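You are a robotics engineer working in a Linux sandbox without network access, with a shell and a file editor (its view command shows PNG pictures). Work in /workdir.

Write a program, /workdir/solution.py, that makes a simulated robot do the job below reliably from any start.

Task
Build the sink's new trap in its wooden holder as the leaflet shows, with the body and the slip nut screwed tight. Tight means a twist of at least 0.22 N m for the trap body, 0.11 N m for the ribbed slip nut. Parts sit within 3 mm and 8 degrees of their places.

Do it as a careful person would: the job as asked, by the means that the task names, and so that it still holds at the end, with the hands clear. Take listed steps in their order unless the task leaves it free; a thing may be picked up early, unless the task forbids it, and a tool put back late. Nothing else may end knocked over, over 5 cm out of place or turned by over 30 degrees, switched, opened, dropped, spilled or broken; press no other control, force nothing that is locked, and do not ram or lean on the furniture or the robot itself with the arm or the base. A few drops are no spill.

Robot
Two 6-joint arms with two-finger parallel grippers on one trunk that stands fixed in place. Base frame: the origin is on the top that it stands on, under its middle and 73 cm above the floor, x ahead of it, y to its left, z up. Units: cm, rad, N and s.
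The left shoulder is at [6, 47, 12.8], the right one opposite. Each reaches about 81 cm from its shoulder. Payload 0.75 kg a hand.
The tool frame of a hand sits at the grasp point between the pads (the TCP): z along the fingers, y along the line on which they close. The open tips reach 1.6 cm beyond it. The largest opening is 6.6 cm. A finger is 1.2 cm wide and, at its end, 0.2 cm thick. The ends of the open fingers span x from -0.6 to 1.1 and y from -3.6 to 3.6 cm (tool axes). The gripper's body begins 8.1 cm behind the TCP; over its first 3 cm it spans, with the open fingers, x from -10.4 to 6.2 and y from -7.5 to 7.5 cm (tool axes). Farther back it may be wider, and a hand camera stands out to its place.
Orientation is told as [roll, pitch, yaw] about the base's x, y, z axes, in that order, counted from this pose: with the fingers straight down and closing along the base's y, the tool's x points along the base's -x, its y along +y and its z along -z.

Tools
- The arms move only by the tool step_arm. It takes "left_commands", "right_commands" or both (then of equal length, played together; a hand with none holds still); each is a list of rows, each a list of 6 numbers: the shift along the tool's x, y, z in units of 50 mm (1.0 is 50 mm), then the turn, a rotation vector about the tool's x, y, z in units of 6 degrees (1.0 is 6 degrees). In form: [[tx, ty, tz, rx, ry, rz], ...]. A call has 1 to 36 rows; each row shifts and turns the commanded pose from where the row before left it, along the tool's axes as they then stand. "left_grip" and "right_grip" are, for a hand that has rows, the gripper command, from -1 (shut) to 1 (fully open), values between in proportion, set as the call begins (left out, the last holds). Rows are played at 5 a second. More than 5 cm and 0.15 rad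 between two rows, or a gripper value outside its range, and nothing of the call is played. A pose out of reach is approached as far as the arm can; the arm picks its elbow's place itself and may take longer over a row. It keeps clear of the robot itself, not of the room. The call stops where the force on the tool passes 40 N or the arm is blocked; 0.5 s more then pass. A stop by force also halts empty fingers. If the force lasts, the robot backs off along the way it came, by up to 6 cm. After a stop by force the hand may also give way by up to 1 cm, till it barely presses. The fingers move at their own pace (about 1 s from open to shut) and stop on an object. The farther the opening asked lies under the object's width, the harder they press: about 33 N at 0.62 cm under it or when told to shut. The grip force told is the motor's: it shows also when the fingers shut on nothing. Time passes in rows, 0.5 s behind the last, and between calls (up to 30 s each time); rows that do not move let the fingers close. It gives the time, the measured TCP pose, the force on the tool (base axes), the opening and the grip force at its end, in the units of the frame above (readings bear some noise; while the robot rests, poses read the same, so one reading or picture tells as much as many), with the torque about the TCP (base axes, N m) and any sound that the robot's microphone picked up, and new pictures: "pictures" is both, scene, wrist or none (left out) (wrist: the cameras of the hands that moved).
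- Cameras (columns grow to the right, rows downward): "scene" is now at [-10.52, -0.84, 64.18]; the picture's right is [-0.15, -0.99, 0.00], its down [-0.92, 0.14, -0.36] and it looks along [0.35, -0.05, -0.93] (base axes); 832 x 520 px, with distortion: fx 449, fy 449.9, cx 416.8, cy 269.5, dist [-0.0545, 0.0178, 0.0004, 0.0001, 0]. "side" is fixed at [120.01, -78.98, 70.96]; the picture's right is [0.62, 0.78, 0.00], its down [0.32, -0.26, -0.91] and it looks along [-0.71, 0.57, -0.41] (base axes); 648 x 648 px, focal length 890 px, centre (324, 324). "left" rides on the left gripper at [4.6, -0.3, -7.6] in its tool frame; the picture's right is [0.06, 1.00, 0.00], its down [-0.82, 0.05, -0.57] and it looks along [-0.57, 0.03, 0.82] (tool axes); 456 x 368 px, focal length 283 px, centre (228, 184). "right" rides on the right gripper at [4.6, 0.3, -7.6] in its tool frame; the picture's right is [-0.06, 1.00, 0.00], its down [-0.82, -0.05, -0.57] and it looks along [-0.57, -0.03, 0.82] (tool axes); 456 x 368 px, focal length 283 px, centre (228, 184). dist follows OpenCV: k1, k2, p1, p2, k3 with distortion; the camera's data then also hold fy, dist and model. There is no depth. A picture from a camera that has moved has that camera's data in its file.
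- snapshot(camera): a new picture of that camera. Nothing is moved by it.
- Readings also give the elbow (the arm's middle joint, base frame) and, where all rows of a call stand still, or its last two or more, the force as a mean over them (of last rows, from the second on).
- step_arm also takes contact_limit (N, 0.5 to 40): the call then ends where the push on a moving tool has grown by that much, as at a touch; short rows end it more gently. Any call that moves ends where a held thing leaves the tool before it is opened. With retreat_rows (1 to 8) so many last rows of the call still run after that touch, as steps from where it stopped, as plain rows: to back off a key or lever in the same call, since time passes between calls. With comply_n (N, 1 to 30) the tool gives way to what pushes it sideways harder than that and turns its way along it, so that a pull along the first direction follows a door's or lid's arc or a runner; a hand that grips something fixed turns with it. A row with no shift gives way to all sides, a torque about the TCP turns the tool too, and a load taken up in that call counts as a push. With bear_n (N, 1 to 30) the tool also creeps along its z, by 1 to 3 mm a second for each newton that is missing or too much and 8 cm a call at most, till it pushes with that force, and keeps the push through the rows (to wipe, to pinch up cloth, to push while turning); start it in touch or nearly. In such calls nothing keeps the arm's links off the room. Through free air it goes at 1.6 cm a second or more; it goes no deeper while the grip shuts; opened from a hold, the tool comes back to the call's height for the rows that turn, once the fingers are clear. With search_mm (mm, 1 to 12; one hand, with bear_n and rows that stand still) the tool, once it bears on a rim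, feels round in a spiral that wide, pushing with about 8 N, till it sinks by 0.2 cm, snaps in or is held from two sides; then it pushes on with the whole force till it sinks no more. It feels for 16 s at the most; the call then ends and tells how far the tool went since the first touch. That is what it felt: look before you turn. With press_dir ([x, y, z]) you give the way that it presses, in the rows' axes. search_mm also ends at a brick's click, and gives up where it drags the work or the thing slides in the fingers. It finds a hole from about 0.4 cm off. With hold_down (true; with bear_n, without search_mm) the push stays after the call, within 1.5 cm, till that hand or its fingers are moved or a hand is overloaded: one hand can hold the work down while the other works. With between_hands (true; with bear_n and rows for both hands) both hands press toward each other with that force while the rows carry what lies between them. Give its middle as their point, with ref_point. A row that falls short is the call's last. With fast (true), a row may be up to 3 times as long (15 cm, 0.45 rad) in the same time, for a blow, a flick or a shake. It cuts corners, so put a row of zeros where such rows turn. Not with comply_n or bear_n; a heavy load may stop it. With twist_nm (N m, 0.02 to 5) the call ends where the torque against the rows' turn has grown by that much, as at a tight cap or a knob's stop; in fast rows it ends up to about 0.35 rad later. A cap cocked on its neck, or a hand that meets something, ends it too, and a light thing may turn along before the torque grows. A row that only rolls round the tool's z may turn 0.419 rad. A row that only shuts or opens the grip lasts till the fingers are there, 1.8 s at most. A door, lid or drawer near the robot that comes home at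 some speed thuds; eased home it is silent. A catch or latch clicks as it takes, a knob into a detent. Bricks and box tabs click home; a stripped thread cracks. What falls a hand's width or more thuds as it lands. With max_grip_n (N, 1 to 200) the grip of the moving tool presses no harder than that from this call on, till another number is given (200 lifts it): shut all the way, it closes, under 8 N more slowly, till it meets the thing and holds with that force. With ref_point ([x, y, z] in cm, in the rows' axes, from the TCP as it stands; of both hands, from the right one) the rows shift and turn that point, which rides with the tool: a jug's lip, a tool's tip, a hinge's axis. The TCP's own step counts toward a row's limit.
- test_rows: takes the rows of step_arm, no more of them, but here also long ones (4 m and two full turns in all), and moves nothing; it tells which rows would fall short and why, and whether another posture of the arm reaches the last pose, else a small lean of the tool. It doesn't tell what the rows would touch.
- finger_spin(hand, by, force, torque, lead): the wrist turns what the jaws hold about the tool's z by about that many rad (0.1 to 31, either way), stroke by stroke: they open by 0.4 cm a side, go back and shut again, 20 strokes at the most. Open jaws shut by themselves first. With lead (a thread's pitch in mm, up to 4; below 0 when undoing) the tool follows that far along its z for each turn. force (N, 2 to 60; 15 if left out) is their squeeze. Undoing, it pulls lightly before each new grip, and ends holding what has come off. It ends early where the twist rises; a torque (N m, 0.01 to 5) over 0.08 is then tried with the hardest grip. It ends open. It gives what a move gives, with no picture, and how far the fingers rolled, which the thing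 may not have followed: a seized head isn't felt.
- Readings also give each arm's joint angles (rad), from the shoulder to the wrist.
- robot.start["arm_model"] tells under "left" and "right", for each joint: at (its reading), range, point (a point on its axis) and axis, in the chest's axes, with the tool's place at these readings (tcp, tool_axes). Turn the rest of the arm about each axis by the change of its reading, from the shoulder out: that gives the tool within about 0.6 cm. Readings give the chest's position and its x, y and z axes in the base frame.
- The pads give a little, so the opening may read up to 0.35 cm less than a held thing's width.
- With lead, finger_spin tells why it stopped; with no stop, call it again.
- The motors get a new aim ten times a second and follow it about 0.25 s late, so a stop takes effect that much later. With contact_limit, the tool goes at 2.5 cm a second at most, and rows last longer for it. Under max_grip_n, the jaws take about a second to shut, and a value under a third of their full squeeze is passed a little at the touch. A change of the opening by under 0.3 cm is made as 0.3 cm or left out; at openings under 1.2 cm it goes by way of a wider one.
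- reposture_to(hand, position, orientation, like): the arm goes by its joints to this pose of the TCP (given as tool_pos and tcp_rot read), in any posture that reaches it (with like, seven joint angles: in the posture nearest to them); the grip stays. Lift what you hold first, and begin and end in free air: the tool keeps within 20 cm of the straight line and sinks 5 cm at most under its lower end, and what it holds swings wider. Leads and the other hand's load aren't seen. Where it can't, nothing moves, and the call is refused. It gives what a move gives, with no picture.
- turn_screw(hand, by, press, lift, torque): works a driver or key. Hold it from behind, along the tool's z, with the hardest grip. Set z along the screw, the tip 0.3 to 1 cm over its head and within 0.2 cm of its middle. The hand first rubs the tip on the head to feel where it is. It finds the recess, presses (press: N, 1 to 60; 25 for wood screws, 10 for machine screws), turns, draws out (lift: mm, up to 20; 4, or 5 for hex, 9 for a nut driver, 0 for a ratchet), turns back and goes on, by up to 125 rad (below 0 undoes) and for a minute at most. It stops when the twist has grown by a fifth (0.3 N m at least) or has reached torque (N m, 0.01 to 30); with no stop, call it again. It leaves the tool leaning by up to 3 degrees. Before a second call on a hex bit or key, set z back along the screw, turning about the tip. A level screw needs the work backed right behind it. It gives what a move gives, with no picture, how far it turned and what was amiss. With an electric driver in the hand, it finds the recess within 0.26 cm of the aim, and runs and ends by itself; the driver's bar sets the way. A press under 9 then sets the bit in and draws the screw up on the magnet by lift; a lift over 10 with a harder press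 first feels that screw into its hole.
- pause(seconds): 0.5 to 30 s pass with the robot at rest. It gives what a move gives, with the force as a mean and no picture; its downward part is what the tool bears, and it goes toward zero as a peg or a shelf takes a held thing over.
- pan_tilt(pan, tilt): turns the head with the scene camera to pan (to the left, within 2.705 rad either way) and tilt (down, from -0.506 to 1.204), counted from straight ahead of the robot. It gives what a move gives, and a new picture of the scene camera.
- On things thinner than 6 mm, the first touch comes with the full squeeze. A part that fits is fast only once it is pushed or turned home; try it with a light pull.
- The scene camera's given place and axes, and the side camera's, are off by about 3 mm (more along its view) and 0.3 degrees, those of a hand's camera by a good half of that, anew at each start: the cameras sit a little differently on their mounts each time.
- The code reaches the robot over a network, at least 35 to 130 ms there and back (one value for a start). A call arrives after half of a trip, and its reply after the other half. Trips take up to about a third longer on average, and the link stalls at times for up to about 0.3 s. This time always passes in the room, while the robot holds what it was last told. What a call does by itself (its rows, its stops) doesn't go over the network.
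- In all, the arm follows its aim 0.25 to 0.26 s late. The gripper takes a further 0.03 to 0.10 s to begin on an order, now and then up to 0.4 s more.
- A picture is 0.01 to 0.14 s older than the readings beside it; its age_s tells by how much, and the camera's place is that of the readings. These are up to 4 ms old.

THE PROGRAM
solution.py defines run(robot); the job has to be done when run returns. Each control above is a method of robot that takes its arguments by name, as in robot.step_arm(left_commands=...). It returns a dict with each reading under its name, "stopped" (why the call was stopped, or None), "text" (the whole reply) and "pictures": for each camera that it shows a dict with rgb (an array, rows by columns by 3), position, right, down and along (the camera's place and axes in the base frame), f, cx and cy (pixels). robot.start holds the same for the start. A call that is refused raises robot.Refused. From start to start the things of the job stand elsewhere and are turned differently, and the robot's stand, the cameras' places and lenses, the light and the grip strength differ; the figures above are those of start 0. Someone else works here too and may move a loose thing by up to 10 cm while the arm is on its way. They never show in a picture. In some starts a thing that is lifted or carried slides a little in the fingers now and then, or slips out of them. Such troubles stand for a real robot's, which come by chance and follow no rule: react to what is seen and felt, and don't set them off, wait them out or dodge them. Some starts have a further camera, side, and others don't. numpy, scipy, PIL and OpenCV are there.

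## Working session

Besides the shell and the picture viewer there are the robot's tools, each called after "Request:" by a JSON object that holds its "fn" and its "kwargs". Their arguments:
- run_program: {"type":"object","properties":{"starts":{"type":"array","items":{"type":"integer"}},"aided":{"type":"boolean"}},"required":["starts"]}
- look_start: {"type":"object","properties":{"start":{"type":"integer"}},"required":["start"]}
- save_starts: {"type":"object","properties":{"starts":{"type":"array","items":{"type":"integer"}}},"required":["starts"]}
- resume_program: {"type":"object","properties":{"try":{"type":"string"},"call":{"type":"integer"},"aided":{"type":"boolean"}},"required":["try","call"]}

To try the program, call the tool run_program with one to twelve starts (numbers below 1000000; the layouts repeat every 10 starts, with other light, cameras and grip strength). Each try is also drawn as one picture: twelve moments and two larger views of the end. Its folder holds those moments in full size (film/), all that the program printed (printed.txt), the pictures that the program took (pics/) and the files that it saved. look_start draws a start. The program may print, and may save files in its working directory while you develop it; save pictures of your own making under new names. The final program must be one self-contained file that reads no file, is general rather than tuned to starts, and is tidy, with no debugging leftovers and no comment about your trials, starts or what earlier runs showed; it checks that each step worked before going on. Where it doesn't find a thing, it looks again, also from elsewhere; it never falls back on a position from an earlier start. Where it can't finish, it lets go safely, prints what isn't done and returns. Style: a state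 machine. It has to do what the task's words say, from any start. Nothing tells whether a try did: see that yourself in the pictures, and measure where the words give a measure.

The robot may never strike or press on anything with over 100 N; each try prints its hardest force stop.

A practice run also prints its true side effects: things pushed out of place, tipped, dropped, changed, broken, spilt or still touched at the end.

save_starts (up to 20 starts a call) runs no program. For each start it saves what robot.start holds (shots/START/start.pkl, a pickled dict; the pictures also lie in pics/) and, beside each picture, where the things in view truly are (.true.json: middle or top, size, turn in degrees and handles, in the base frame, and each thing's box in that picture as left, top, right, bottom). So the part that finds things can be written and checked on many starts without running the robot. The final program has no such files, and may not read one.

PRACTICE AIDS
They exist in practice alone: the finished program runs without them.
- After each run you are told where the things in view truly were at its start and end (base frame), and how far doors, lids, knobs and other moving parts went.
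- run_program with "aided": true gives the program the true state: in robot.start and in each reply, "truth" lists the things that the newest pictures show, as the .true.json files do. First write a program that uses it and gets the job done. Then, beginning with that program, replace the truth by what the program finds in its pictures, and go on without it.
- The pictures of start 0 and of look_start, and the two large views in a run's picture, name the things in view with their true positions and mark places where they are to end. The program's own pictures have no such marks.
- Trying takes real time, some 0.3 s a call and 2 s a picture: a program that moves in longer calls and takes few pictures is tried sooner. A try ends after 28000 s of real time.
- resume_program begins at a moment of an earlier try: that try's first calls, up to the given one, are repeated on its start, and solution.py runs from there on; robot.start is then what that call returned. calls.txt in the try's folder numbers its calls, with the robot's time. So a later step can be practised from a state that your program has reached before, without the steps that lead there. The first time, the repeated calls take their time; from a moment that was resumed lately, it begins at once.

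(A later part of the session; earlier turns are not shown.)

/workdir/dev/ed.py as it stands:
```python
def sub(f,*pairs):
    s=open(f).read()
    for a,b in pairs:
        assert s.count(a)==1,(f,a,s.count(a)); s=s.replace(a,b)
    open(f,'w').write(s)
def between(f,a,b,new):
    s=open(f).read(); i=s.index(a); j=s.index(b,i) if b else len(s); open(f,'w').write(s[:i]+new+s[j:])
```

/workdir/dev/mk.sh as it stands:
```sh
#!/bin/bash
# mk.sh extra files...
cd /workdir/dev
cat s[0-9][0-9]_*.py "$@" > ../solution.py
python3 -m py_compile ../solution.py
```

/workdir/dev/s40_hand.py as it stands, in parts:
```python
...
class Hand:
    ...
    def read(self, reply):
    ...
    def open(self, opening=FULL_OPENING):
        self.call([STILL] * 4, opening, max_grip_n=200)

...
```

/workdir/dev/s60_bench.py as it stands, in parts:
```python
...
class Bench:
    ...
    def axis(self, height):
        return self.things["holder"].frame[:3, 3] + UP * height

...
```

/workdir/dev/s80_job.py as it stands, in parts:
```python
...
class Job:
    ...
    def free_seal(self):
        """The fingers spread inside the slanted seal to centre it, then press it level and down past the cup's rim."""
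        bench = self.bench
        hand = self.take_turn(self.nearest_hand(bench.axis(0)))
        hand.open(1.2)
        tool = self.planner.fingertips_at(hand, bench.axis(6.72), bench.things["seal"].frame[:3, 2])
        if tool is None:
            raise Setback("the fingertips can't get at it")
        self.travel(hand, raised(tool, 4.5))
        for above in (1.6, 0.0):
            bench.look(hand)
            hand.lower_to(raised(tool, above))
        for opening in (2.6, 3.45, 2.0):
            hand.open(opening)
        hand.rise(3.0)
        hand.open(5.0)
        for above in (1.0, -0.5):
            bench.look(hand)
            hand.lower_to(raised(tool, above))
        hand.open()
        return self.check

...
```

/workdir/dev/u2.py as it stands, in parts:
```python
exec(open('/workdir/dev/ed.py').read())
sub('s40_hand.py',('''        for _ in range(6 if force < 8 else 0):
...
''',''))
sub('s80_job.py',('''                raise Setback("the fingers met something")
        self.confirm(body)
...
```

Request:
{"fn": "resume_program", "kwargs": {"try": "075_start136", "call": 109, "aided": true}}

```text
start 136: the program ran to its end; ended at 299 s after 98 calls; force stops 0; side effects: none; picture: runs/076_start136/film.png
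truly, at the start (base frame, cm): trap cup middle [22.9, -7.6, 3.0], turned -85.0 degrees; black seal middle [5.2, -11.1, 1.4], turned 54.0 degrees; inlet pipe middle [14.4, 33.6, 3.8], turned -76.0 degrees; red washer middle [11.9, 22.4, 0.4], turned -9.0 degrees; steel waste fitting middle [23.0, 22.0, 2.0], turned -167.0 degrees; trap body middle [20.3, -18.4, 3.4], turned 73.0 degrees; ribbed slip nut middle [23.4, 5.3, 1.2], turned 40.0 degrees
truly, at the end (base frame, cm): trap cup middle [9.0, 10.0, 3.6], turned -89.0 degrees; black seal middle [8.9, 10.0, 5.4], turned -5.0 degrees; inlet pipe middle [14.4, 33.6, 3.8], turned -76.0 degrees; red washer middle [11.9, 22.4, 0.4], turned -9.0 degrees; steel waste fitting middle [23.0, 22.0, 2.0], turned -167.0 degrees; trap body middle [20.3, -18.4, 3.4], turned 73.0 degrees; ribbed slip nut middle [23.4, 5.3, 1.2], turned 40.0 degrees; seal rest middle [5.2, -11.1, 0.6], turned 54.0 degrees; trap leaflet middle [-20.2, 9.7, 13.3], turned 86.0 degrees
```

```bash
cd /workdir/runs; for d in 076*; do echo $d; grep -E "==|PARAM|MEAN|open [35]|lower|END|!!" $d/log.txt | cut -c1-150 | head -30; done
```

```text
076_start136
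== seal free_seal call 109 t 154 real 185 cpu 1 right est [0.06 0.01 6.01] 15.1deg 
      lower [ 0.1 -0.5  0.1] mm F2.2 
      lower [ 0.3 -0.1 -0.1] mm F1.8 
      open 3.45 w3.43 [[9.1, 10.2, 6.3], 18]
      open 5.00 w5.03 [[9.1, 10.2, 6.3], 18]
      lower [-0.1 -0.6  0.2] mm F0.9 
      lower [0.6 0.1 0.8] mm F0.4 
== seal check call 151 t 223 real 251 cpu 9 left est [0.1  0.16 6.1 ] 17.4deg true [9.1, 10.3, 6.3] yaw -6.0 tilt 15
== seal check_seal call 152 t 224 real 252 cpu 9 left est [0.   0.   5.16] 0.0deg true [9.1, 10.3, 6.3] yaw -6.0 tilt 15
      dark flat 0.97 best 1 1.00 || MEAN flat 0.90 best slant 1 (az 45) 0.98 true [[9.1, 10.3, 6.3], 15]
== seal free_seal call 163 t 239 real 265 cpu 11 left est [0.09 0.3  6.26] 20.7deg true [9.1, 10.3, 6.3] yaw -6.0 tilt 15
      lower [-0.3  0.3 -0.8] mm F1.9 
      lower [ 0.8  0.5 -2.3] mm F1.2 
      open 3.45 w3.42 [[9.0, 10.1, 6.1], 15]
      open 5.00 w5.02 [[9.0, 10.1, 6.1], 15]
      lower [-0.2  0.7 -1.2] mm F2.0 
      lower [-0.1 -0.4 -0.7] mm F1.0 
== seal check call 195 t 284 real 298 cpu 14 left est [0.03 0.08 5.98] 14.9deg true [8.9, 10.0, 5.4] yaw -5.0 tilt 0
== seal check_seal call 196 t 285 real 299 cpu 14 left est [0.   0.   5.16] 0.0deg true [8.9, 10.0, 5.4] yaw -5.0 tilt 0
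      dark flat 0.94 best 1 0.95 || MEAN flat 0.95 best slant 0 (az 0) 0.69 true [[8.9, 10.0, 5.4], 0]
== body choose call 207 t 299 real 312 cpu 16 left est [-0.06 -0.03  5.18] 0.7deg true [8.9, 10.0, 5.4] yaw -5.0 tilt 0
END todo ['body', 'pipe', 'washer', 'nut', 'fitting'] setbacks {'cup': 0, 'seal': 4} calls 207 t 299 real 312
```

```bash
cd /workdir/dev; cat > /tmp/e.py <<'EOF'
exec(open('/workdir/dev/ed.py').read())
sub('s80_job.py',('(2.6, 3.45, 2.0)','(2.8, 3.65, 2.0)'),('bench.axis(6.72)','bench.axis(6.62)'),('for above in (1.0, -0.5):','for above in (1.1, -0.4):'))
EOF
python3 /tmp/e.py; ./mk.sh dev0.py dev1.py
```

```text
(no output)
```

Request:
{"fn": "resume_program", "kwargs": {"try": "075_start136", "call": 109, "aided": true}}

```text
start 136: the program ran to its end; ended at 243 s after 58 calls; force stops 0; side effects: none; picture: runs/077_start136/film.png
truly, at the start (base frame, cm): trap cup middle [22.9, -7.6, 3.0], turned -85.0 degrees; black seal middle [5.2, -11.1, 1.4], turned 54.0 degrees; inlet pipe middle [14.4, 33.6, 3.8], turned -76.0 degrees; red washer middle [11.9, 22.4, 0.4], turned -9.0 degrees; steel waste fitting middle [23.0, 22.0, 2.0], turned -167.0 degrees; trap body middle [20.3, -18.4, 3.4], turned 73.0 degrees; ribbed slip nut middle [23.4, 5.3, 1.2], turned 40.0 degrees
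truly, at the end (base frame, cm): trap cup middle [9.0, 10.0, 3.6], turned -90.0 degrees; black seal middle [9.0, 10.0, 5.4], turned -4.0 degrees; inlet pipe middle [14.4, 33.6, 3.8], turned -76.0 degrees; red washer middle [11.9, 22.4, 0.4], turned -9.0 degrees; steel waste fitting middle [23.0, 22.0, 2.0], turned -167.0 degrees; trap body middle [20.3, -18.4, 3.4], turned 73.0 degrees; ribbed slip nut middle [23.4, 5.3, 1.2], turned 40.0 degrees; seal rest middle [5.2, -11.1, 0.6], turned 54.0 degrees; trap leaflet middle [-20.2, 9.7, 13.3], turned 86.0 degrees
```

```bash
cd /workdir/dev; echo "075_start136 76" > resume.txt
```

```text
(no output)
```

Request:
{"fn": "resume_program", "kwargs": {"try": "075_start136", "call": 76, "aided": true}}

```text
start 136: the program ran to its end; ended at 156 s after 38 calls; force stops 0; side effects: none; picture: runs/078_start136/film.png
truly, at the start (base frame, cm): trap cup middle [22.9, -7.6, 3.0], turned -85.0 degrees; black seal middle [5.2, -11.1, 1.4], turned 54.0 degrees; inlet pipe middle [14.4, 33.6, 3.8], turned -76.0 degrees; red washer middle [11.9, 22.4, 0.4], turned -9.0 degrees; steel waste fitting middle [23.0, 22.0, 2.0], turned -167.0 degrees; trap body middle [20.3, -18.4, 3.4], turned 73.0 degrees; ribbed slip nut middle [23.4, 5.3, 1.2], turned 40.0 degrees
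truly, at the end (base frame, cm): trap cup middle [9.0, 10.0, 3.6], turned -90.0 degrees; black seal middle [9.1, 9.9, 5.4], turned -5.0 degrees; inlet pipe middle [14.4, 33.6, 3.8], turned -76.0 degrees; red washer middle [11.9, 22.4, 0.4], turned -9.0 degrees; steel waste fitting middle [23.0, 22.0, 2.0], turned -167.0 degrees; trap body middle [20.3, -18.4, 3.4], turned 73.0 degrees; ribbed slip nut middle [23.4, 5.3, 1.2], turned 40.0 degrees; seal rest middle [5.2, -11.1, 0.6], turned 54.0 degrees; trap leaflet middle [-20.2, 9.7, 13.3], turned 86.0 degrees
```

Request:
{"fn": "resume_program", "kwargs": {"try": "075_start136", "call": 76, "aided": true}}

```text
start 136: the program ran to its end; ended at 240 s after 85 calls; force stops 0; side effects: none; picture: runs/079_start136/film.png
truly, at the start (base frame, cm): trap cup middle [22.9, -7.6, 3.0], turned -85.0 degrees; black seal middle [5.2, -11.1, 1.4], turned 54.0 degrees; inlet pipe middle [14.4, 33.6, 3.8], turned -76.0 degrees; red washer middle [11.9, 22.4, 0.4], turned -9.0 degrees; steel waste fitting middle [23.0, 22.0, 2.0], turned -167.0 degrees; trap body middle [20.3, -18.4, 3.4], turned 73.0 degrees; ribbed slip nut middle [23.4, 5.3, 1.2], turned 40.0 degrees
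truly, at the end (base frame, cm): trap cup middle [9.0, 10.0, 3.6], turned -90.0 degrees; black seal middle [9.0, 10.0, 5.4], turned -2.0 degrees; inlet pipe middle [14.4, 33.6, 3.8], turned -76.0 degrees; red washer middle [11.9, 22.4, 0.4], turned -9.0 degrees; steel waste fitting middle [23.0, 22.0, 2.0], turned -167.0 degrees; trap body middle [20.3, -18.4, 3.4], turned 73.0 degrees; ribbed slip nut middle [23.4, 5.3, 1.2], turned 40.0 degrees; seal rest middle [5.2, -11.1, 0.6], turned 54.0 degrees; trap leaflet middle [-20.2, 9.7, 13.3], turned 86.0 degrees
```

Request:
{"fn": "resume_program", "kwargs": {"try": "075_start136", "call": 76, "aided": true}}

```text
start 136: the program ran to its end; ended at 144 s after 25 calls; force stops 0; side effects: none; picture: runs/080_start136/film.png
truly, at the start (base frame, cm): trap cup middle [22.9, -7.6, 3.0], turned -85.0 degrees; black seal middle [5.2, -11.1, 1.4], turned 54.0 degrees; inlet pipe middle [14.4, 33.6, 3.8], turned -76.0 degrees; red washer middle [11.9, 22.4, 0.4], turned -9.0 degrees; steel waste fitting middle [23.0, 22.0, 2.0], turned -167.0 degrees; trap body middle [20.3, -18.4, 3.4], turned 73.0 degrees; ribbed slip nut middle [23.4, 5.3, 1.2], turned 40.0 degrees
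truly, at the end (base frame, cm): trap cup middle [9.1, 10.0, 3.6], turned -90.0 degrees; black seal middle [9.1, 9.9, 5.4], turned -4.0 degrees; inlet pipe middle [14.4, 33.6, 3.8], turned -76.0 degrees; red washer middle [11.9, 22.4, 0.4], turned -9.0 degrees; steel waste fitting middle [23.0, 22.0, 2.0], turned -167.0 degrees; trap body middle [20.3, -18.4, 3.4], turned 73.0 degrees; ribbed slip nut middle [23.4, 5.3, 1.2], turned 40.0 degrees; seal rest middle [5.2, -11.1, 0.6], turned 54.0 degrees; trap leaflet middle [-20.2, 9.7, 13.3], turned 86.0 degrees
```

```bash
cd /workdir/runs; for d in 07[7-9]* 080*; do echo $d; grep -E "seal check call|land|MEAN|open [35]|lower|END|!!" $d/log.txt | cut -c1-150 | head -16; done
```

```text
077_start136
      lower [-0.1  1.3 -2.5] mm F0.8 
      lower [ 0.4 -0.4 -2.4] mm F1.6 
      open 3.65 w3.59 [[9.0, 10.0, 5.4], 0]
      open 5.00 w5.03 [[9.0, 10.0, 5.4], 0]
      lower [ 0.2 -0.1 -0.5] mm F2.1 
      lower [-0.1  0.7 -1.8] mm F2.3 
== seal check call 155 t 227 real 64 cpu 9 left est [-0.01 -0.05  5.98] 15.1deg true [9.0, 10.0, 5.4] yaw -4.0 tilt 0
      dark flat 0.94 best 6 0.98 || MEAN flat 0.94 best slant 0 (az 22) 0.68 true [[9.0, 10.0, 5.4], 0]
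END todo ['body', 'pipe', 'washer', 'nut', 'fitting'] setbacks {'cup': 0, 'seal': 2} calls 167 t 243 real 79
078_start136
      lower [-1.  -0.7 -2.3] mm F0.1 
      land (-0.7 -0.3 5.9|0) (-0.4 0.7 3.5|1) (-0.5 2.1 3.0|4) (-0.7 2.7 2.7|7)
      lower [-0.8  0.1  0.6] mm F6.5 
== seal check call 101 t 142 real 156 cpu 2 right  true [9.1, 10.0, 7.0] yaw -5.0 tilt 1
      dark flat 0.97 best 19 0.82 || MEAN flat 0.95 best slant 1 (az 270) 0.64 true [[9.1, 9.9, 5.4], 0]
END todo ['body', 'pipe', 'washer', 'nut', 'fitting'] setbacks {'cup': 0, 'seal': 0} calls 114 t 156 real 175
079_start136
      lower [-0.1 -0.2 -0.4] mm F1.9 
      land (0.3 0.2 6.6|3) (0.1 -0.1 3.4|2) (0.1 0.9 3.1|3) (-0.7 1.8 2.8|9)
      lower [-0.4  2.4  0.8] mm F7.3 BLOCKED
== seal check call 95 t 138 real 48 cpu 2 right  true [9.2, 10.2, 7.1] yaw -6.0 tilt 0
      dark flat 0.38 best 11 0.98 || MEAN flat 0.36 best slant 0 (az 68) 0.97 true [[9.1, 10.2, 6.3], 18]
      lower [ 0.9  0.9 -2.9] mm F-1.2 
      lower [ 0.4 -0.   0.8] mm F2.5 
      open 3.65 w3.60 [[9.0, 10.0, 5.4], 0]
      open 5.00 w4.96 [[9.0, 10.0, 5.4], 0]
      lower [ 0.2 -0.1  0.7] mm F1.5 
      lower [-0.3  0.1 -1.5] mm F1.8 
== seal check call 149 t 224 real 156 cpu 11 left est [-0.04 -0.09  5.96] 14.5deg true [9.0, 10.0, 5.4] yaw -2.0 tilt 0
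      dark flat 0.94 best 2 0.97 || MEAN flat 0.94 best slant 0 (az 0) 0.69 true [[9.0, 10.0, 5.4], 0]
END todo ['body', 'pipe', 'washer', 'nut', 'fitting'] setbacks {'cup': 0, 'seal': 2} calls 161 t 240 real 177
080_start136
      lower [-0.2  0.4  0.7] mm F2.4 
      land (0.1 0.0 5.9|2) (0.3 0.6 4.3|3) (0.1 0.9 2.8|6) (-0.3 1.4 2.6|8)
== seal check call 88 t 131 real 34 cpu 2 right  true [9.1, 10.1, 7.1] yaw -6.0 tilt 0
      dark flat 0.97 best 68 0.83 || MEAN flat 0.95 best slant 1 (az 270) 0.63 true [[9.1, 9.9, 5.4], 0]
END todo ['body', 'pipe', 'washer', 'nut', 'fitting'] setbacks {'cup': 0, 'seal': 0} calls 101 t 144 real 56
```

```bash
cd /workdir/dev; echo "setback 24" > stop.txt; cat > sumry.sh <<'EOF'
#!/bin/bash
cd /workdir/runs; for d in $1*; do echo "$d $(grep END $d/log.txt | cut -c5-200) $(grep -c 'seal free_seal' $d/log.txt)fs"; grep '!! setback' $d/log.txt | cut -c20-120 | sort | uniq -c | head -5; done
EOF
chmod +x sumry.sh
```

```text
(no output)
```

Request:
{"fn": "run_program", "kwargs": {"starts": [140,141,142,143,144,145,146,147,148,149], "aided": true}}

```text
start 140: the program ran to its end; ended at 681 s after 443 calls; force stops 0; side effects: none; picture: runs/081_start140/film.png
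truly, at the start (base frame, cm): trap cup middle [21.3, -7.7, 3.0], turned -168.0 degrees; black seal middle [-4.6, -18.8, 1.4], turned 80.0 degrees; inlet pipe middle [6.2, -20.0, 3.8], turned -115.0 degrees; red washer middle [19.6, 4.9, 0.4], turned -85.0 degrees; steel waste fitting middle [16.3, 13.8, 2.0], turned -174.0 degrees; trap body middle [20.0, -24.9, 3.4], turned -121.0 degrees; ribbed slip nut middle [22.0, 22.8, 1.2], turned 107.0 degrees; seal rest middle [-4.6, -18.8, 0.6], turned 80.0 degrees
truly, at the end (base frame, cm): trap cup middle [9.0, -10.0, 3.6], turned -153.0 degrees; black seal middle [9.0, -10.0, 5.4], turned -15.0 degrees; inlet pipe middle [9.0, -10.0, 13.9], turned -125.0 degrees; red washer middle [9.0, -10.0, 12.8], turned -65.0 degrees; steel waste fitting middle [8.9, -10.0, 18.0], turned -154.0 degrees; trap body middle [9.2, -8.7, 9.0], turned 79.0 degrees; ribbed slip nut middle [9.0, -10.0, 12.4], turned 73.0 degrees; seal rest middle [-4.5, -18.8, 0.6], turned 79.0 degrees
body: twist 0.34 N m
nut: twist 0.33 N m

start 141: the program ran to its end; ended at 699 s after 439 calls; force stops 0; side effects: none; picture: runs/081_start141/film.png
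truly, at the start (base frame, cm): trap cup middle [4.5, 11.6, 3.0], turned -155.0 degrees; black seal middle [16.1, 28.0, 1.4], turned -59.0 degrees; inlet pipe middle [15.2, 14.5, 3.8], turned -157.0 degrees; red washer middle [10.1, -10.2, 0.4], turned 46.0 degrees; steel waste fitting middle [7.0, -18.3, 2.0], turned -90.0 degrees; trap body middle [27.1, 45.0, 3.4], turned 58.0 degrees; ribbed slip nut middle [19.2, -14.9, 1.2], turned 44.0 degrees; trap leaflet middle [37.6, 14.2, 13.3], turned -91.0 degrees; seal rest middle [16.1, 28.0, 0.6], turned -59.0 degrees
truly, at the end (base frame, cm): trap cup middle [16.0, 5.0, 3.6], turned -153.0 degrees; black seal middle [16.0, 5.0, 5.4], turned -5.0 degrees; inlet pipe middle [16.0, 5.0, 13.9], turned -151.0 degrees; steel waste fitting middle [16.0, 5.0, 18.0], turned -112.0 degrees; trap body middle [14.8, 5.3, 9.0], turned 168.0 degrees; ribbed slip nut middle [16.0, 5.0, 12.4], turned 28.0 degrees; seal rest middle [16.0, 28.0, 0.6], turned -59.0 degrees; trap leaflet middle [37.6, 14.2, 13.3], turned -91.0 degrees
body: twist 0.38 N m
nut: twist 0.36 N m

start 142: the program ran to its end; ended at 835 s after 503 calls; force stops 0; side effects: none; picture: runs/081_start142/film.png
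truly, at the start (base frame, cm): trap cup middle [21.5, 21.4, 3.0], turned -66.0 degrees; black seal middle [20.1, 33.6, 1.4], turned -100.0 degrees; inlet pipe middle [23.1, -7.6, 3.8], turned -167.0 degrees; red washer middle [2.8, 22.1, 0.4], turned 19.0 degrees; steel waste fitting middle [15.6, -29.1, 2.0], turned -6.0 degrees; trap body middle [4.4, 30.7, 3.4], turned -10.0 degrees; ribbed slip nut middle [4.5, -22.9, 1.2], turned 102.0 degrees; trap leaflet middle [40.7, 12.9, 13.3], turned -86.0 degrees; seal rest middle [20.1, 33.6, 0.6], turned -100.0 degrees
truly, at the end (base frame, cm): trap cup middle [11.0, 10.0, 3.6], turned -93.0 degrees; black seal middle [11.0, 10.0, 5.4], turned -166.0 degrees; inlet pipe middle [11.0, 10.0, 13.9], turned -176.0 degrees; red washer middle [11.0, 10.0, 12.8], turned -54.0 degrees; steel waste fitting middle [11.0, 10.0, 18.0], turned -38.0 degrees; trap body middle [9.8, 10.3, 9.0], turned 167.0 degrees; ribbed slip nut middle [11.0, 10.0, 12.4], turned 96.0 degrees; seal rest middle [20.1, 33.6, 0.6], turned -100.0 degrees; trap leaflet middle [40.7, 12.9, 13.3], turned -86.0 degrees
body: twist 0.52 N m
nut: twist 0.35 N m
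setback while at place (fitting): stopped in row 10 (right hand): the held thing left the tool; the commanded pose is now the measured one
setback while at recover (fitting): the fingers are empty
setback while at pick (fitting): it is not where it was seen

start 143: the program ran to its end; ended at 729 s after 446 calls; force stops 0; side effects: none; picture: runs/081_start143/film.png
truly, at the start (base frame, cm): trap cup middle [10.3, 32.3, 3.0], turned 32.0 degrees; black seal middle [14.7, 21.6, 1.4], turned -74.0 degrees; inlet pipe middle [28.4, -3.9, 3.8], turned -33.0 degrees; red washer middle [3.7, -23.0, 0.4], turned -175.0 degrees; steel waste fitting middle [7.1, 8.3, 2.0], turned -96.0 degrees; trap body middle [30.1, 12.2, 3.4], turned 54.0 degrees; ribbed slip nut middle [19.5, -28.3, 1.2], turned 127.0 degrees; trap leaflet middle [49.5, 8.7, 13.3], turned -89.0 degrees; seal rest middle [14.7, 21.6, 0.6], turned -74.0 degrees
truly, at the end (base frame, cm): trap cup middle [16.0, 5.0, 3.6], turned 28.0 degrees; black seal middle [16.0, 5.0, 5.4], turned -169.0 degrees; inlet pipe middle [16.0, 5.0, 13.9], turned -47.0 degrees; red washer middle [16.0, 5.0, 12.8], turned 172.0 degrees; steel waste fitting middle [16.0, 5.1, 18.0], turned -79.0 degrees; trap body middle [14.8, 4.6, 9.0], turned -162.0 degrees; ribbed slip nut middle [16.0, 5.0, 12.4], turned 151.0 degrees; seal rest middle [14.6, 21.7, 0.6], turned -74.0 degrees; trap leaflet middle [49.5, 8.7, 13.3], turned -89.0 degrees
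body: twist 0.60 N m
nut: twist 0.35 N m

start 144: the program ran to its end; ended at 658 s after 418 calls; force stops 0; side effects: none; picture: runs/081_start144/film.png
truly, at the start (base frame, cm): trap cup middle [8.4, 10.6, 3.0], turned -116.0 degrees; black seal middle [10.4, 25.3, 1.4], turned -89.0 degrees; inlet pipe middle [0.0, -10.3, 3.8], turned -172.0 degrees; red washer middle [22.6, -21.1, 0.4], turned 119.0 degrees; steel waste fitting middle [13.4, -16.0, 2.0], turned -144.0 degrees; trap body middle [-3.3, 12.9, 3.4], turned -121.0 degrees; ribbed slip nut middle [2.0, -31.0, 1.2], turned 101.0 degrees; seal rest middle [10.4, 25.3, 0.6], turned -89.0 degrees
truly, at the end (base frame, cm): trap cup middle [11.0, 0.0, 3.6], turned -152.0 degrees; black seal middle [11.0, 0.1, 5.4], turned 179.0 degrees; inlet pipe middle [11.0, 0.0, 13.9], turned -126.0 degrees; steel waste fitting middle [11.0, 0.0, 18.0], turned -125.0 degrees; trap body middle [10.1, 0.9, 9.0], turned 138.0 degrees; ribbed slip nut middle [11.0, 0.0, 12.4], turned 83.0 degrees; seal rest middle [10.4, 25.3, 0.6], turned -89.0 degrees; trap leaflet middle [39.4, -2.7, 13.3], turned -89.0 degrees
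body: twist 0.53 N m
nut: twist 0.43 N m

start 145: the program ran to its end; ended at 699 s after 420 calls; force stops 0; side effects: none; picture: runs/081_start145/film.png
truly, at the start (base frame, cm): trap cup middle [9.6, 21.5, 3.0], turned -162.0 degrees; black seal middle [20.1, 22.5, 1.4], turned -107.0 degrees; inlet pipe middle [25.5, 11.3, 3.8], turned -170.0 degrees; red washer middle [3.6, 8.9, 0.4], turned -69.0 degrees; steel waste fitting middle [4.7, -17.6, 2.0], turned 114.0 degrees; trap body middle [-0.9, 20.3, 3.4], turned -25.0 degrees; ribbed slip nut middle [20.2, -19.1, 1.2], turned -155.0 degrees; trap leaflet middle [39.1, 13.1, 13.3], turned -91.0 degrees; seal rest middle [20.1, 22.5, 0.6], turned -107.0 degrees
truly, at the end (base frame, cm): trap cup middle [16.0, 5.0, 3.6], turned -153.0 degrees; black seal middle [16.0, 5.1, 5.4], turned -171.0 degrees; inlet pipe middle [16.0, 5.0, 13.9], turned -152.0 degrees; red washer middle [16.0, 5.0, 12.8], turned -79.0 degrees; steel waste fitting middle [16.0, 4.9, 18.0], turned 104.0 degrees; trap body middle [14.8, 5.3, 9.0], turned 168.0 degrees; ribbed slip nut middle [16.0, 5.0, 12.4], turned -149.0 degrees; seal rest middle [20.1, 22.5, 0.6], turned -107.0 degrees; trap leaflet middle [39.1, 13.1, 13.3], turned -91.0 degrees
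body: twist 0.57 N m
nut: twist 0.39 N m

start 146: the program ran to its end; ended at 744 s after 486 calls; force stops 0; side effects: none; picture: runs/081_start146/film.png
truly, at the start (base frame, cm): trap cup middle [22.9, -7.6, 3.0], turned -85.0 degrees; black seal middle [5.2, -11.1, 1.4], turned 54.0 degrees; inlet pipe middle [14.4, 33.6, 3.8], turned -76.0 degrees; red washer middle [11.9, 22.4, 0.4], turned -9.0 degrees; steel waste fitting middle [23.0, 22.0, 2.0], turned -167.0 degrees; trap body middle [20.3, -18.4, 3.4], turned 73.0 degrees; ribbed slip nut middle [23.4, 5.3, 1.2], turned 40.0 degrees
truly, at the end (base frame, cm): trap cup middle [9.0, 10.0, 3.6], turned -93.0 degrees; black seal middle [9.0, 10.0, 5.4], turned 51.0 degrees; inlet pipe middle [9.0, 10.0, 13.9], turned -118.0 degrees; red washer middle [9.0, 10.0, 12.8], turned -50.0 degrees; steel waste fitting middle [9.0, 10.0, 18.0], turned 153.0 degrees; trap body middle [8.8, 8.7, 9.0], turned -100.0 degrees; ribbed slip nut middle [9.0, 10.0, 12.4], turned 4.0 degrees; seal rest middle [5.3, -11.1, 0.6], turned 54.0 degrees
body: twist 0.49 N m
setback while at pick (washer): the fingers are empty
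nut: twist 0.43 N m

start 147: the program ran to its end; ended at 795 s after 500 calls; force stops 0; side effects: none; picture: runs/081_start147/film.png
truly, at the start (base frame, cm): trap cup middle [24.8, -27.8, 3.0], turned -67.0 degrees; black seal middle [15.0, -29.1, 1.4], turned 81.0 degrees; inlet pipe middle [16.8, -19.4, 3.8], turned -154.0 degrees; red washer middle [27.6, -0.7, 0.4], turned 39.0 degrees; steel waste fitting middle [24.6, 18.7, 2.0], turned 140.0 degrees; trap body middle [1.1, -12.8, 3.4], turned 167.0 degrees; ribbed slip nut middle [5.7, 27.2, 1.2], turned 89.0 degrees; seal rest middle [15.0, -29.1, 0.6], turned 81.0 degrees
truly, at the end (base frame, cm): trap cup middle [14.0, -5.0, 3.6], turned -33.0 degrees; black seal middle [13.9, -5.0, 5.4], turned 168.0 degrees; inlet pipe middle [14.0, -5.0, 13.9], turned -140.0 degrees; red washer middle [14.0, -5.0, 12.8], turned 85.0 degrees; steel waste fitting middle [14.0, -5.0, 18.0], turned 127.0 degrees; trap body middle [15.2, -5.3, 9.0], turned -13.0 degrees; ribbed slip nut middle [14.0, -5.0, 12.4], turned 82.0 degrees; seal rest middle [15.0, -29.2, 0.6], turned 81.0 degrees
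setback while at pick (cup): it is not where it was seen
body: twist 0.47 N m
setback while at place (nut): the held part is not seen as expected
nut: twist 0.41 N m

start 148: the program ran to its end; ended at 703 s after 448 calls; force stops 0; side effects: none; picture: runs/081_start148/film.png
truly, at the start (base frame, cm): trap cup middle [3.3, -21.6, 3.0], turned 41.0 degrees; black seal middle [31.4, 8.3, 1.4], turned -106.0 degrees; inlet pipe middle [25.0, -16.0, 3.8], turned -75.0 degrees; red washer middle [19.0, -22.8, 0.4], turned -14.0 degrees; steel waste fitting middle [29.1, -25.2, 2.0], turned 151.0 degrees; trap body middle [7.1, 23.2, 3.4], turned -51.0 degrees; ribbed slip nut middle [25.1, -40.4, 1.2], turned 34.0 degrees
truly, at the end (base frame, cm): trap cup middle [16.0, -5.0, 3.6], turned 27.0 degrees; black seal middle [16.0, -5.0, 5.4], turned 11.0 degrees; inlet pipe middle [16.0, -5.0, 13.9], turned -57.0 degrees; red washer middle [16.0, -5.0, 12.8], turned 33.0 degrees; steel waste fitting middle [16.1, -5.0, 18.0], turned 169.0 degrees; trap body middle [15.0, -4.2, 9.0], turned 139.0 degrees; ribbed slip nut middle [16.0, -5.0, 12.4], turned 77.0 degrees; seal rest middle [31.3, 8.4, 0.6], turned -106.0 degrees; trap leaflet middle [48.4, 2.3, 13.3], turned -86.0 degrees
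body: twist 0.35 N m
nut: twist 0.36 N m

start 149: the program ran to its end; ended at 889 s after 589 calls; force stops 0; side effects: none; picture: runs/081_start149/film.png
truly, at the start (base frame, cm): trap cup middle [24.7, -25.4, 3.0], turned 0.0 degrees; black seal middle [4.6, -25.9, 1.4], turned 51.0 degrees; inlet pipe middle [19.0, 20.2, 3.8], turned 0.0 degrees; red washer middle [8.5, 23.0, 0.4], turned -15.0 degrees; steel waste fitting middle [30.2, -7.7, 2.0], turned -149.0 degrees; trap body middle [31.3, -46.4, 3.4], turned 48.0 degrees; ribbed slip nut middle [28.1, 11.0, 1.2], turned -151.0 degrees; seal rest middle [4.6, -25.9, 0.6], turned 51.0 degrees
truly, at the end (base frame, cm): trap cup middle [14.0, -5.0, 3.6], turned 29.0 degrees; black seal middle [14.0, -4.9, 5.4], turned -14.0 degrees; inlet pipe middle [14.0, -4.9, 13.9], turned -25.0 degrees; red washer middle [14.1, -4.9, 12.8], turned -10.0 degrees; steel waste fitting middle [14.1, -4.9, 18.0], turned -46.0 degrees; trap body middle [14.8, -6.0, 9.0], turned -55.0 degrees; ribbed slip nut middle [14.0, -5.0, 12.4], turned 164.0 degrees; seal rest middle [4.6, -25.9, 0.6], turned 51.0 degrees
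body: twist 0.39 N m
nut: twist 0.34 N m
setback while at pick (fitting): the fingers are empty
setback while at pick (fitting): the fingers are empty
setback while at place (fitting): it sticks 21.5 mm above its seat
```

```bash
cd /workdir/dev; ./sumry.sh 081 | grep start; cd ../runs; grep -h "== nut choose" 081_start14[14]/log.txt | cut -c1-170; awk '/== fitting pick/{f=1} f' 081_start149/log.txt | grep -vE "move|rise" | cut -c1-190 | head -70
```

```text
081_start140 todo [] setbacks {'cup': 0, 'seal': 0, 'body': 0, 'pipe': 0, 'washer': 0, 'nut': 0, 'fitting': 0, 'end': 0} calls 443 t 681 real 1026 0fs
081_start141 todo [] setbacks {'cup': 0, 'seal': 0, 'body': 0, 'pipe': 0, 'washer': 0, 'nut': 0, 'fitting': 0, 'end': 0} calls 439 t 699 real 1007 0fs
081_start142 todo [] setbacks {'cup': 0, 'seal': 0, 'body': 0, 'pipe': 0, 'washer': 0, 'nut': 0, 'fitting': 4, 'end': 0} calls 503 t 835 real 1157 0fs
081_start143 todo [] setbacks {'cup': 0, 'seal': 0, 'body': 0, 'pipe': 0, 'washer': 0, 'nut': 0, 'fitting': 0, 'end': 0} calls 446 t 729 real 1032 0fs
081_start144 todo [] setbacks {'cup': 0, 'seal': 0, 'body': 0, 'pipe': 0, 'washer': 0, 'nut': 0, 'fitting': 0, 'end': 0} calls 418 t 658 real 973 0fs
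081_start145 todo [] setbacks {'cup': 0, 'seal': 0, 'body': 0, 'pipe': 0, 'washer': 0, 'nut': 0, 'fitting': 0, 'end': 0} calls 420 t 699 real 982 0fs
081_start146 todo [] setbacks {'cup': 0, 'seal': 2, 'body': 0, 'pipe': 0, 'washer': 1, 'nut': 0, 'fitting': 0, 'end': 0} calls 486 t 744 real 1049 1fs
081_start147 todo [] setbacks {'cup': 1, 'seal': 0, 'body': 0, 'pipe': 0, 'washer': 0, 'nut': 1, 'fitting': 0, 'end': 0} calls 500 t 795 real 1111 0fs
081_start148 todo [] setbacks {'cup': 0, 'seal': 0, 'body': 0, 'pipe': 0, 'washer': 0, 'nut': 0, 'fitting': 0, 'end': 0} calls 448 t 703 real 990 0fs
081_start149 todo [] setbacks {'cup': 0, 'seal': 0, 'body': 0, 'pipe': 0, 'washer': 0, 'nut': 0, 'fitting': 4, 'end': 0} calls 589 t 889 real 1253 0fs
== nut choose call 268 t 412 real 643 cpu 40 left est [-0.05  0.02 12.4 ] 0.7deg true [15.9, 5.0, 12.8] yaw 56.0 tilt 0
== nut choose call 276 t 436 real 673 cpu 46 right est [ 0.05  0.01 12.43] 0.5deg true [11.0, 0.0, 12.8] yaw 108.0 tilt 0
== fitting pick call 411 t 641 real 972 cpu 51 right est [30.17 -8.31 -0.  ] 0.0deg true [30.2, -7.7, 2.0] yaw -149.0 tilt 0
   look 62 r holder 0.47/40 fitting 0.77/129 | d 2.5mm 0.1deg 0.2s
      lower [ 0.5  0.1 -0. ] mm F1.2 
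   look 63 r fitting 0.67/162 | d 0.8mm 0.0deg 0.1s
      lower [-0.7  0.1  1.1] mm F2.5 
   look 64 r fitting 0.84/203 | d 0.6mm 0.1deg 0.1s
      shut w5.43
      STOP 426 stopped in row 6 (right hand): the held thing left the tool; the commanded pose is now the measured one
!! setback while at pick (fitting): the fingers are empty
== fitting recover call 426 t 669 real 991 cpu 52 right est [29.98 -8.32  0.  ] 0.0deg true [30.4, -8.0, 2.0] yaw -156.0 tilt 0
== fitting choose call 427 t 670 real 991 cpu 52 right est [-0.04  0.01 11.23] 0.6deg true [14.0, -5.0, 12.4] yaw 161.0 tilt 0
== fitting examine call 427 t 670 real 991 cpu 52 right est [29.98 -8.32  0.  ] 0.0deg true [30.4, -8.0, 2.0] yaw -156.0 tilt 0
   look 65 r holder 0.70/137 cup 0.79/24 seal 0.00/24 body 0.76/34 | d 1.3mm 0.2deg 0.5s
      stray 66 -> 0.71 [30.3 -8.7  2. ] tilt 0 h -111 0.78/97 | 0.41 [31.2 -7.2  2. ] tilt 67 h -116 0.48/105 | 0.36 [31.4 -7.3  2. ] tilt 68 h -135 0.42/106 3.8s
   look 67 r holder 0.87/125 cup 1.00/11 seal 0.00/16 body 1.00/16 fitting 0.77/128 | d 1.2mm 0.2deg 0.3s
== fitting choose call 434 t 682 real 1005 cpu 57 right est [-0.04  0.01 11.23] 0.6deg true [14.0, -5.0, 12.4] yaw 161.0 tilt 0
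      grip right lean 0.00 roll -0.0 0.1s
== fitting pick call 435 t 682 real 1006 cpu 57 right est [30.41 -8.62  0.  ] 0.0deg true [30.4, -8.0, 2.0] yaw -156.0 tilt 0
   look 68 r holder 0.68/25 fitting 0.74/127 | d 1.1mm 0.2deg 0.2s
      lower [-0.3 -0.8 -1.1] mm F2.0 
   look 69 r fitting 0.78/162 | d 0.6mm 0.0deg 0.1s
      lower [-0.9  0.1  0. ] mm F1.2 
   look 70 r fitting 0.88/203 | d 0.1mm 0.1deg 0.1s
      shut w5.32
      STOP 449 stopped in row 6 (right hand): the held thing left the tool; the commanded pose is now the measured one
!! setback while at pick (fitting): the fingers are empty
== fitting recover call 449 t 704 real 1024 cpu 58 right est [30.53 -8.63  0.  ] 0.0deg true [29.1, -8.2, 2.0] yaw -123.0 tilt 62
== fitting choose call 450 t 706 real 1024 cpu 58 right est [-0.04  0.01 11.23] 0.6deg true [14.0, -5.0, 12.4] yaw 161.0 tilt 0
== fitting examine call 450 t 706 real 1024 cpu 58 right est [30.53 -8.63  0.  ] 0.0deg true [28.9, -8.2, 1.9] yaw -119.0 tilt 67
   look 71 r holder 0.68/138 cup 0.88/33 seal 0.46/24 body 0.67/30 | d 0.7mm 0.2deg 0.3s
      stray 72 -> 0.56 [28.9 -8.8  2. ] tilt 67 h -179 0.67/128 | 0.56 [28.9 -8.8  2. ] tilt 67 h -180 0.68/128 | 0.56 [28.9 -8.8  2. ] tilt 67 h -179 0.67/128 3.0s
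   look 73 r holder 0.86/118 cup 0.71/17 seal 0.50/14 body 1.00/26 fitting 0.56/123 | d 0.9mm 0.3deg 0.4s
== fitting choose call 457 t 717 real 1037 cpu 62 right est [-0.04  0.01 11.23] 0.6deg true [14.0, -5.0, 12.4] yaw 161.0 tilt 0
      grip right lean 0.58 roll -1.4 0.3s
== fitting pick call 458 t 717 real 1039 cpu 62 right est [30.68 -8.82  1.23] 65.5deg true [28.9, -8.2, 1.9] yaw -119.0 tilt 67
   look 74 r fitting 0.72/95 | d 0.6mm 0.1deg 0.1s
      lower [-0.4 -0.1  1. ] mm F2.7 
   look 75 r fitting 0.61/162 | d 0.5mm 0.1deg 0.1s
      lower [ 1.  -0.8 -1.1] mm F3.0 
   look 76 r fitting 0.92/193 | d 1.0mm 0.1deg 0.1s
      shut w5.40
   look 77 r [fitting 0.76/176 at [-2.04  0.02  3.85] ax [33.9 -0.6]]  | d 0.0mm 0.0deg 0.1s
== fitting set_down call 475 t 746 real 1073 cpu 63 right  true [28.9, -8.3, 8.3] yaw -119.0 tilt 67
      free spot [ 26.99 -26.98   0.  ] tilt 0 lean 0.63 roll 0.0 0.6s
   look 78 r [fitting 0.76/173 at [-2.06  0.01  3.9 ] ax [33.8 -0.6]]  | d 0.0mm 0.0deg 0.1s
      lower [-0.5  0.2 -0.7] mm F0.5 
      land (-0.1 -0.2 5.2|1) (0.1 -0.1 2.5|2) (0.1 -0.3 2.5|6)
== fitting choose call 487 t 765 real 1090 cpu 64 right est [-0.04  0.01 11.23] 0.6deg true [14.0, -5.0, 12.4] yaw 164.0 tilt 0
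== fitting examine call 487 t 765 real 1090 cpu 64 right est [ 26.99 -27.01   0.25] 0.2deg true [27.0, -26.4, 2.0] yaw -79.0 tilt 0
   look 79 r  | d 0.0mm 0.0deg 0.0s
      stray 80 -> 0.74 [ 26.9 -26.8   2. ] tilt 0 h -142 0.83/98 | 0.39 [ 28.  -25.3   2. ] tilt 69 h -137 0.45/102 | 0.38 [ 26.7 -26.5   1.9] tilt 0 h -103 0.83/98 3.0s
   look 81 r holder 0.75/224 cup 1.00/25 fitting 0.76/130 | d 2.9mm 0.6deg 0.6s
== fitting choose call 494 t 776 real 1102 cpu 68 right est [-0.04  0.01 11.23] 0.6deg true [14.0, -5.0, 12.4] yaw 164.0 tilt 0
      grip right lean 0.00 roll -0.0 0.1s
== fitting pick call 495 t 776 real 1103 cpu 69 right est [ 26.95 -26.95   0.  ] 0.0deg true [27.0, -26.4, 2.0] yaw -79.0 tilt 0
   look 82 r fitting 0.83/126 | d 0.4mm 0.0deg 0.1s
      lower [-0.8 -0.2  0.5] mm F1.8 
   look 83 r fitting 0.81/160 | d 0.6mm 0.1deg 0.1s
      lower [0.2 0.1 0.6] mm F1.7 
   look 84 r fitting 0.67/203 | d 0.2mm 0.0deg 0.1s
      shut w5.26
   look 85 r [fitting 0.82/182 at [ 0.21 -0.03  4.08] ax [0.7 0.1]]  | d 0.0mm 0.0deg 0.1s
== fitting place call 510 t 799 real 1119 cpu 69 right  true [27.0, -26.4, 8.4] yaw -79.0 tilt 1
   look 86 r [fitting 0.79/182 at [ 0.26 -0.05  4.06] ax [0.2 0.3]] holder 0.83/54 cup 0.88/16 seal 0.50/24 body 0.58/67 nut 0.70/92 | d 1.4mm 0.1deg 0.4s
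      lower [ 0.2  0.1 -1.7] mm F1.7 
   look 87 r [fitting 0.76/182 at [ 0.27 -0.06  4.05] ax [0.  0.5]] holder 0.76/55 cup 0.88/17 seal 0.52/25 body 0.64/69 nut 0.71/96 | d 0.4mm 0.1deg 0.4s
      land (-0.0 -0.1 19.1|2) (0.1 0.0 16.4|1) (0.0 0.3 16.1|3) (-0.5 0.6 16.1|5) (-0.4 0.7 16.0|6) (-0.6 0.6 16.1|7)
   look 88 r [fitting 0.78/182 at [ 0.28 -0.06  4.04] ax [-0.1  0.5]] holder 0.81/53 cup 0.94/18 seal 0.50/26 body 0.61/75 nut 0.70/99 | d 0.4mm 0.1deg 0.4s
      shift [0. 0. 7.] -> [-0.24 -0.2  17.97] F-4.1
      land (-0.9 -2.6 18.7|-4) (-0.6 -1.5 19.5|-2) (-0.3 0.5 18.9|0) (-0.3 1.3 17.3|1) (-0.9 1.6 16.2|9) (-0.9 1.9 16.2|11)
```

```bash
cd /workdir/dev; ls; cat mk.sh; wc -l s*.py; cat stop.txt; ls /workdir
```

```text
a1.py
a2.py
a3.py
bak1
bak2
base0.py
c1.py
c2.py
c3.py
c4.py
c4b.py
c5.py
c6.py
c7.py
c8.py
c9.py
d1.py
d2.py
dev0.py
dev1.py
dim.json
dims.py
dm.py
dm1.py
dm2.py
dm3.py
drops.txt
drops_table.txt
e1.py
e10.py
e11.py
e2.py
e3.py
e4.py
e5.py
e6.py
e7.py
e8.py
e9.py
ed.py
h1.py
j1.py
j2.py
l1.py
last.sh
lib.py
mk.sh
mont.py
patch_hover.py
patch_land.py
patch_seal.py
queue.txt
r1.py
r2.py
r3.py
r4.py
r5.py
r6.py
r7.py
resume.txt
rp.py
rp1.py
rp2.py
s10_geom.py
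s20_parts.py
s30_view.py
s35_fit.py
s40_hand.py
s50_scene.py
s60_bench.py
s70_plan.py
s80_job.py
shapes0.py
show.sh
stop.txt
sumry.sh
sv.py
t1.py
t2.py
t3.py
t4.py
tr.py
u1.py
u2.py
u3.py
u4.py
x0.py
x1.py
#!/bin/bash
# mk.sh extra files...
cd /workdir/dev
cat s[0-9][0-9]_*.py "$@" > ../solution.py
python3 -m py_compile ../solution.py
   242 s10_geom.py
   161 s20_parts.py
   123 s30_view.py
    96 s35_fit.py
   346 s40_hand.py
   126 s50_scene.py
   215 s60_bench.py
   220 s70_plan.py
   488 s80_job.py
    42 shapes0.py
    19 sv.py
  2078 total
setback 24
__pycache__
dev
pics
runs
shots
solution.py
start0
v
```

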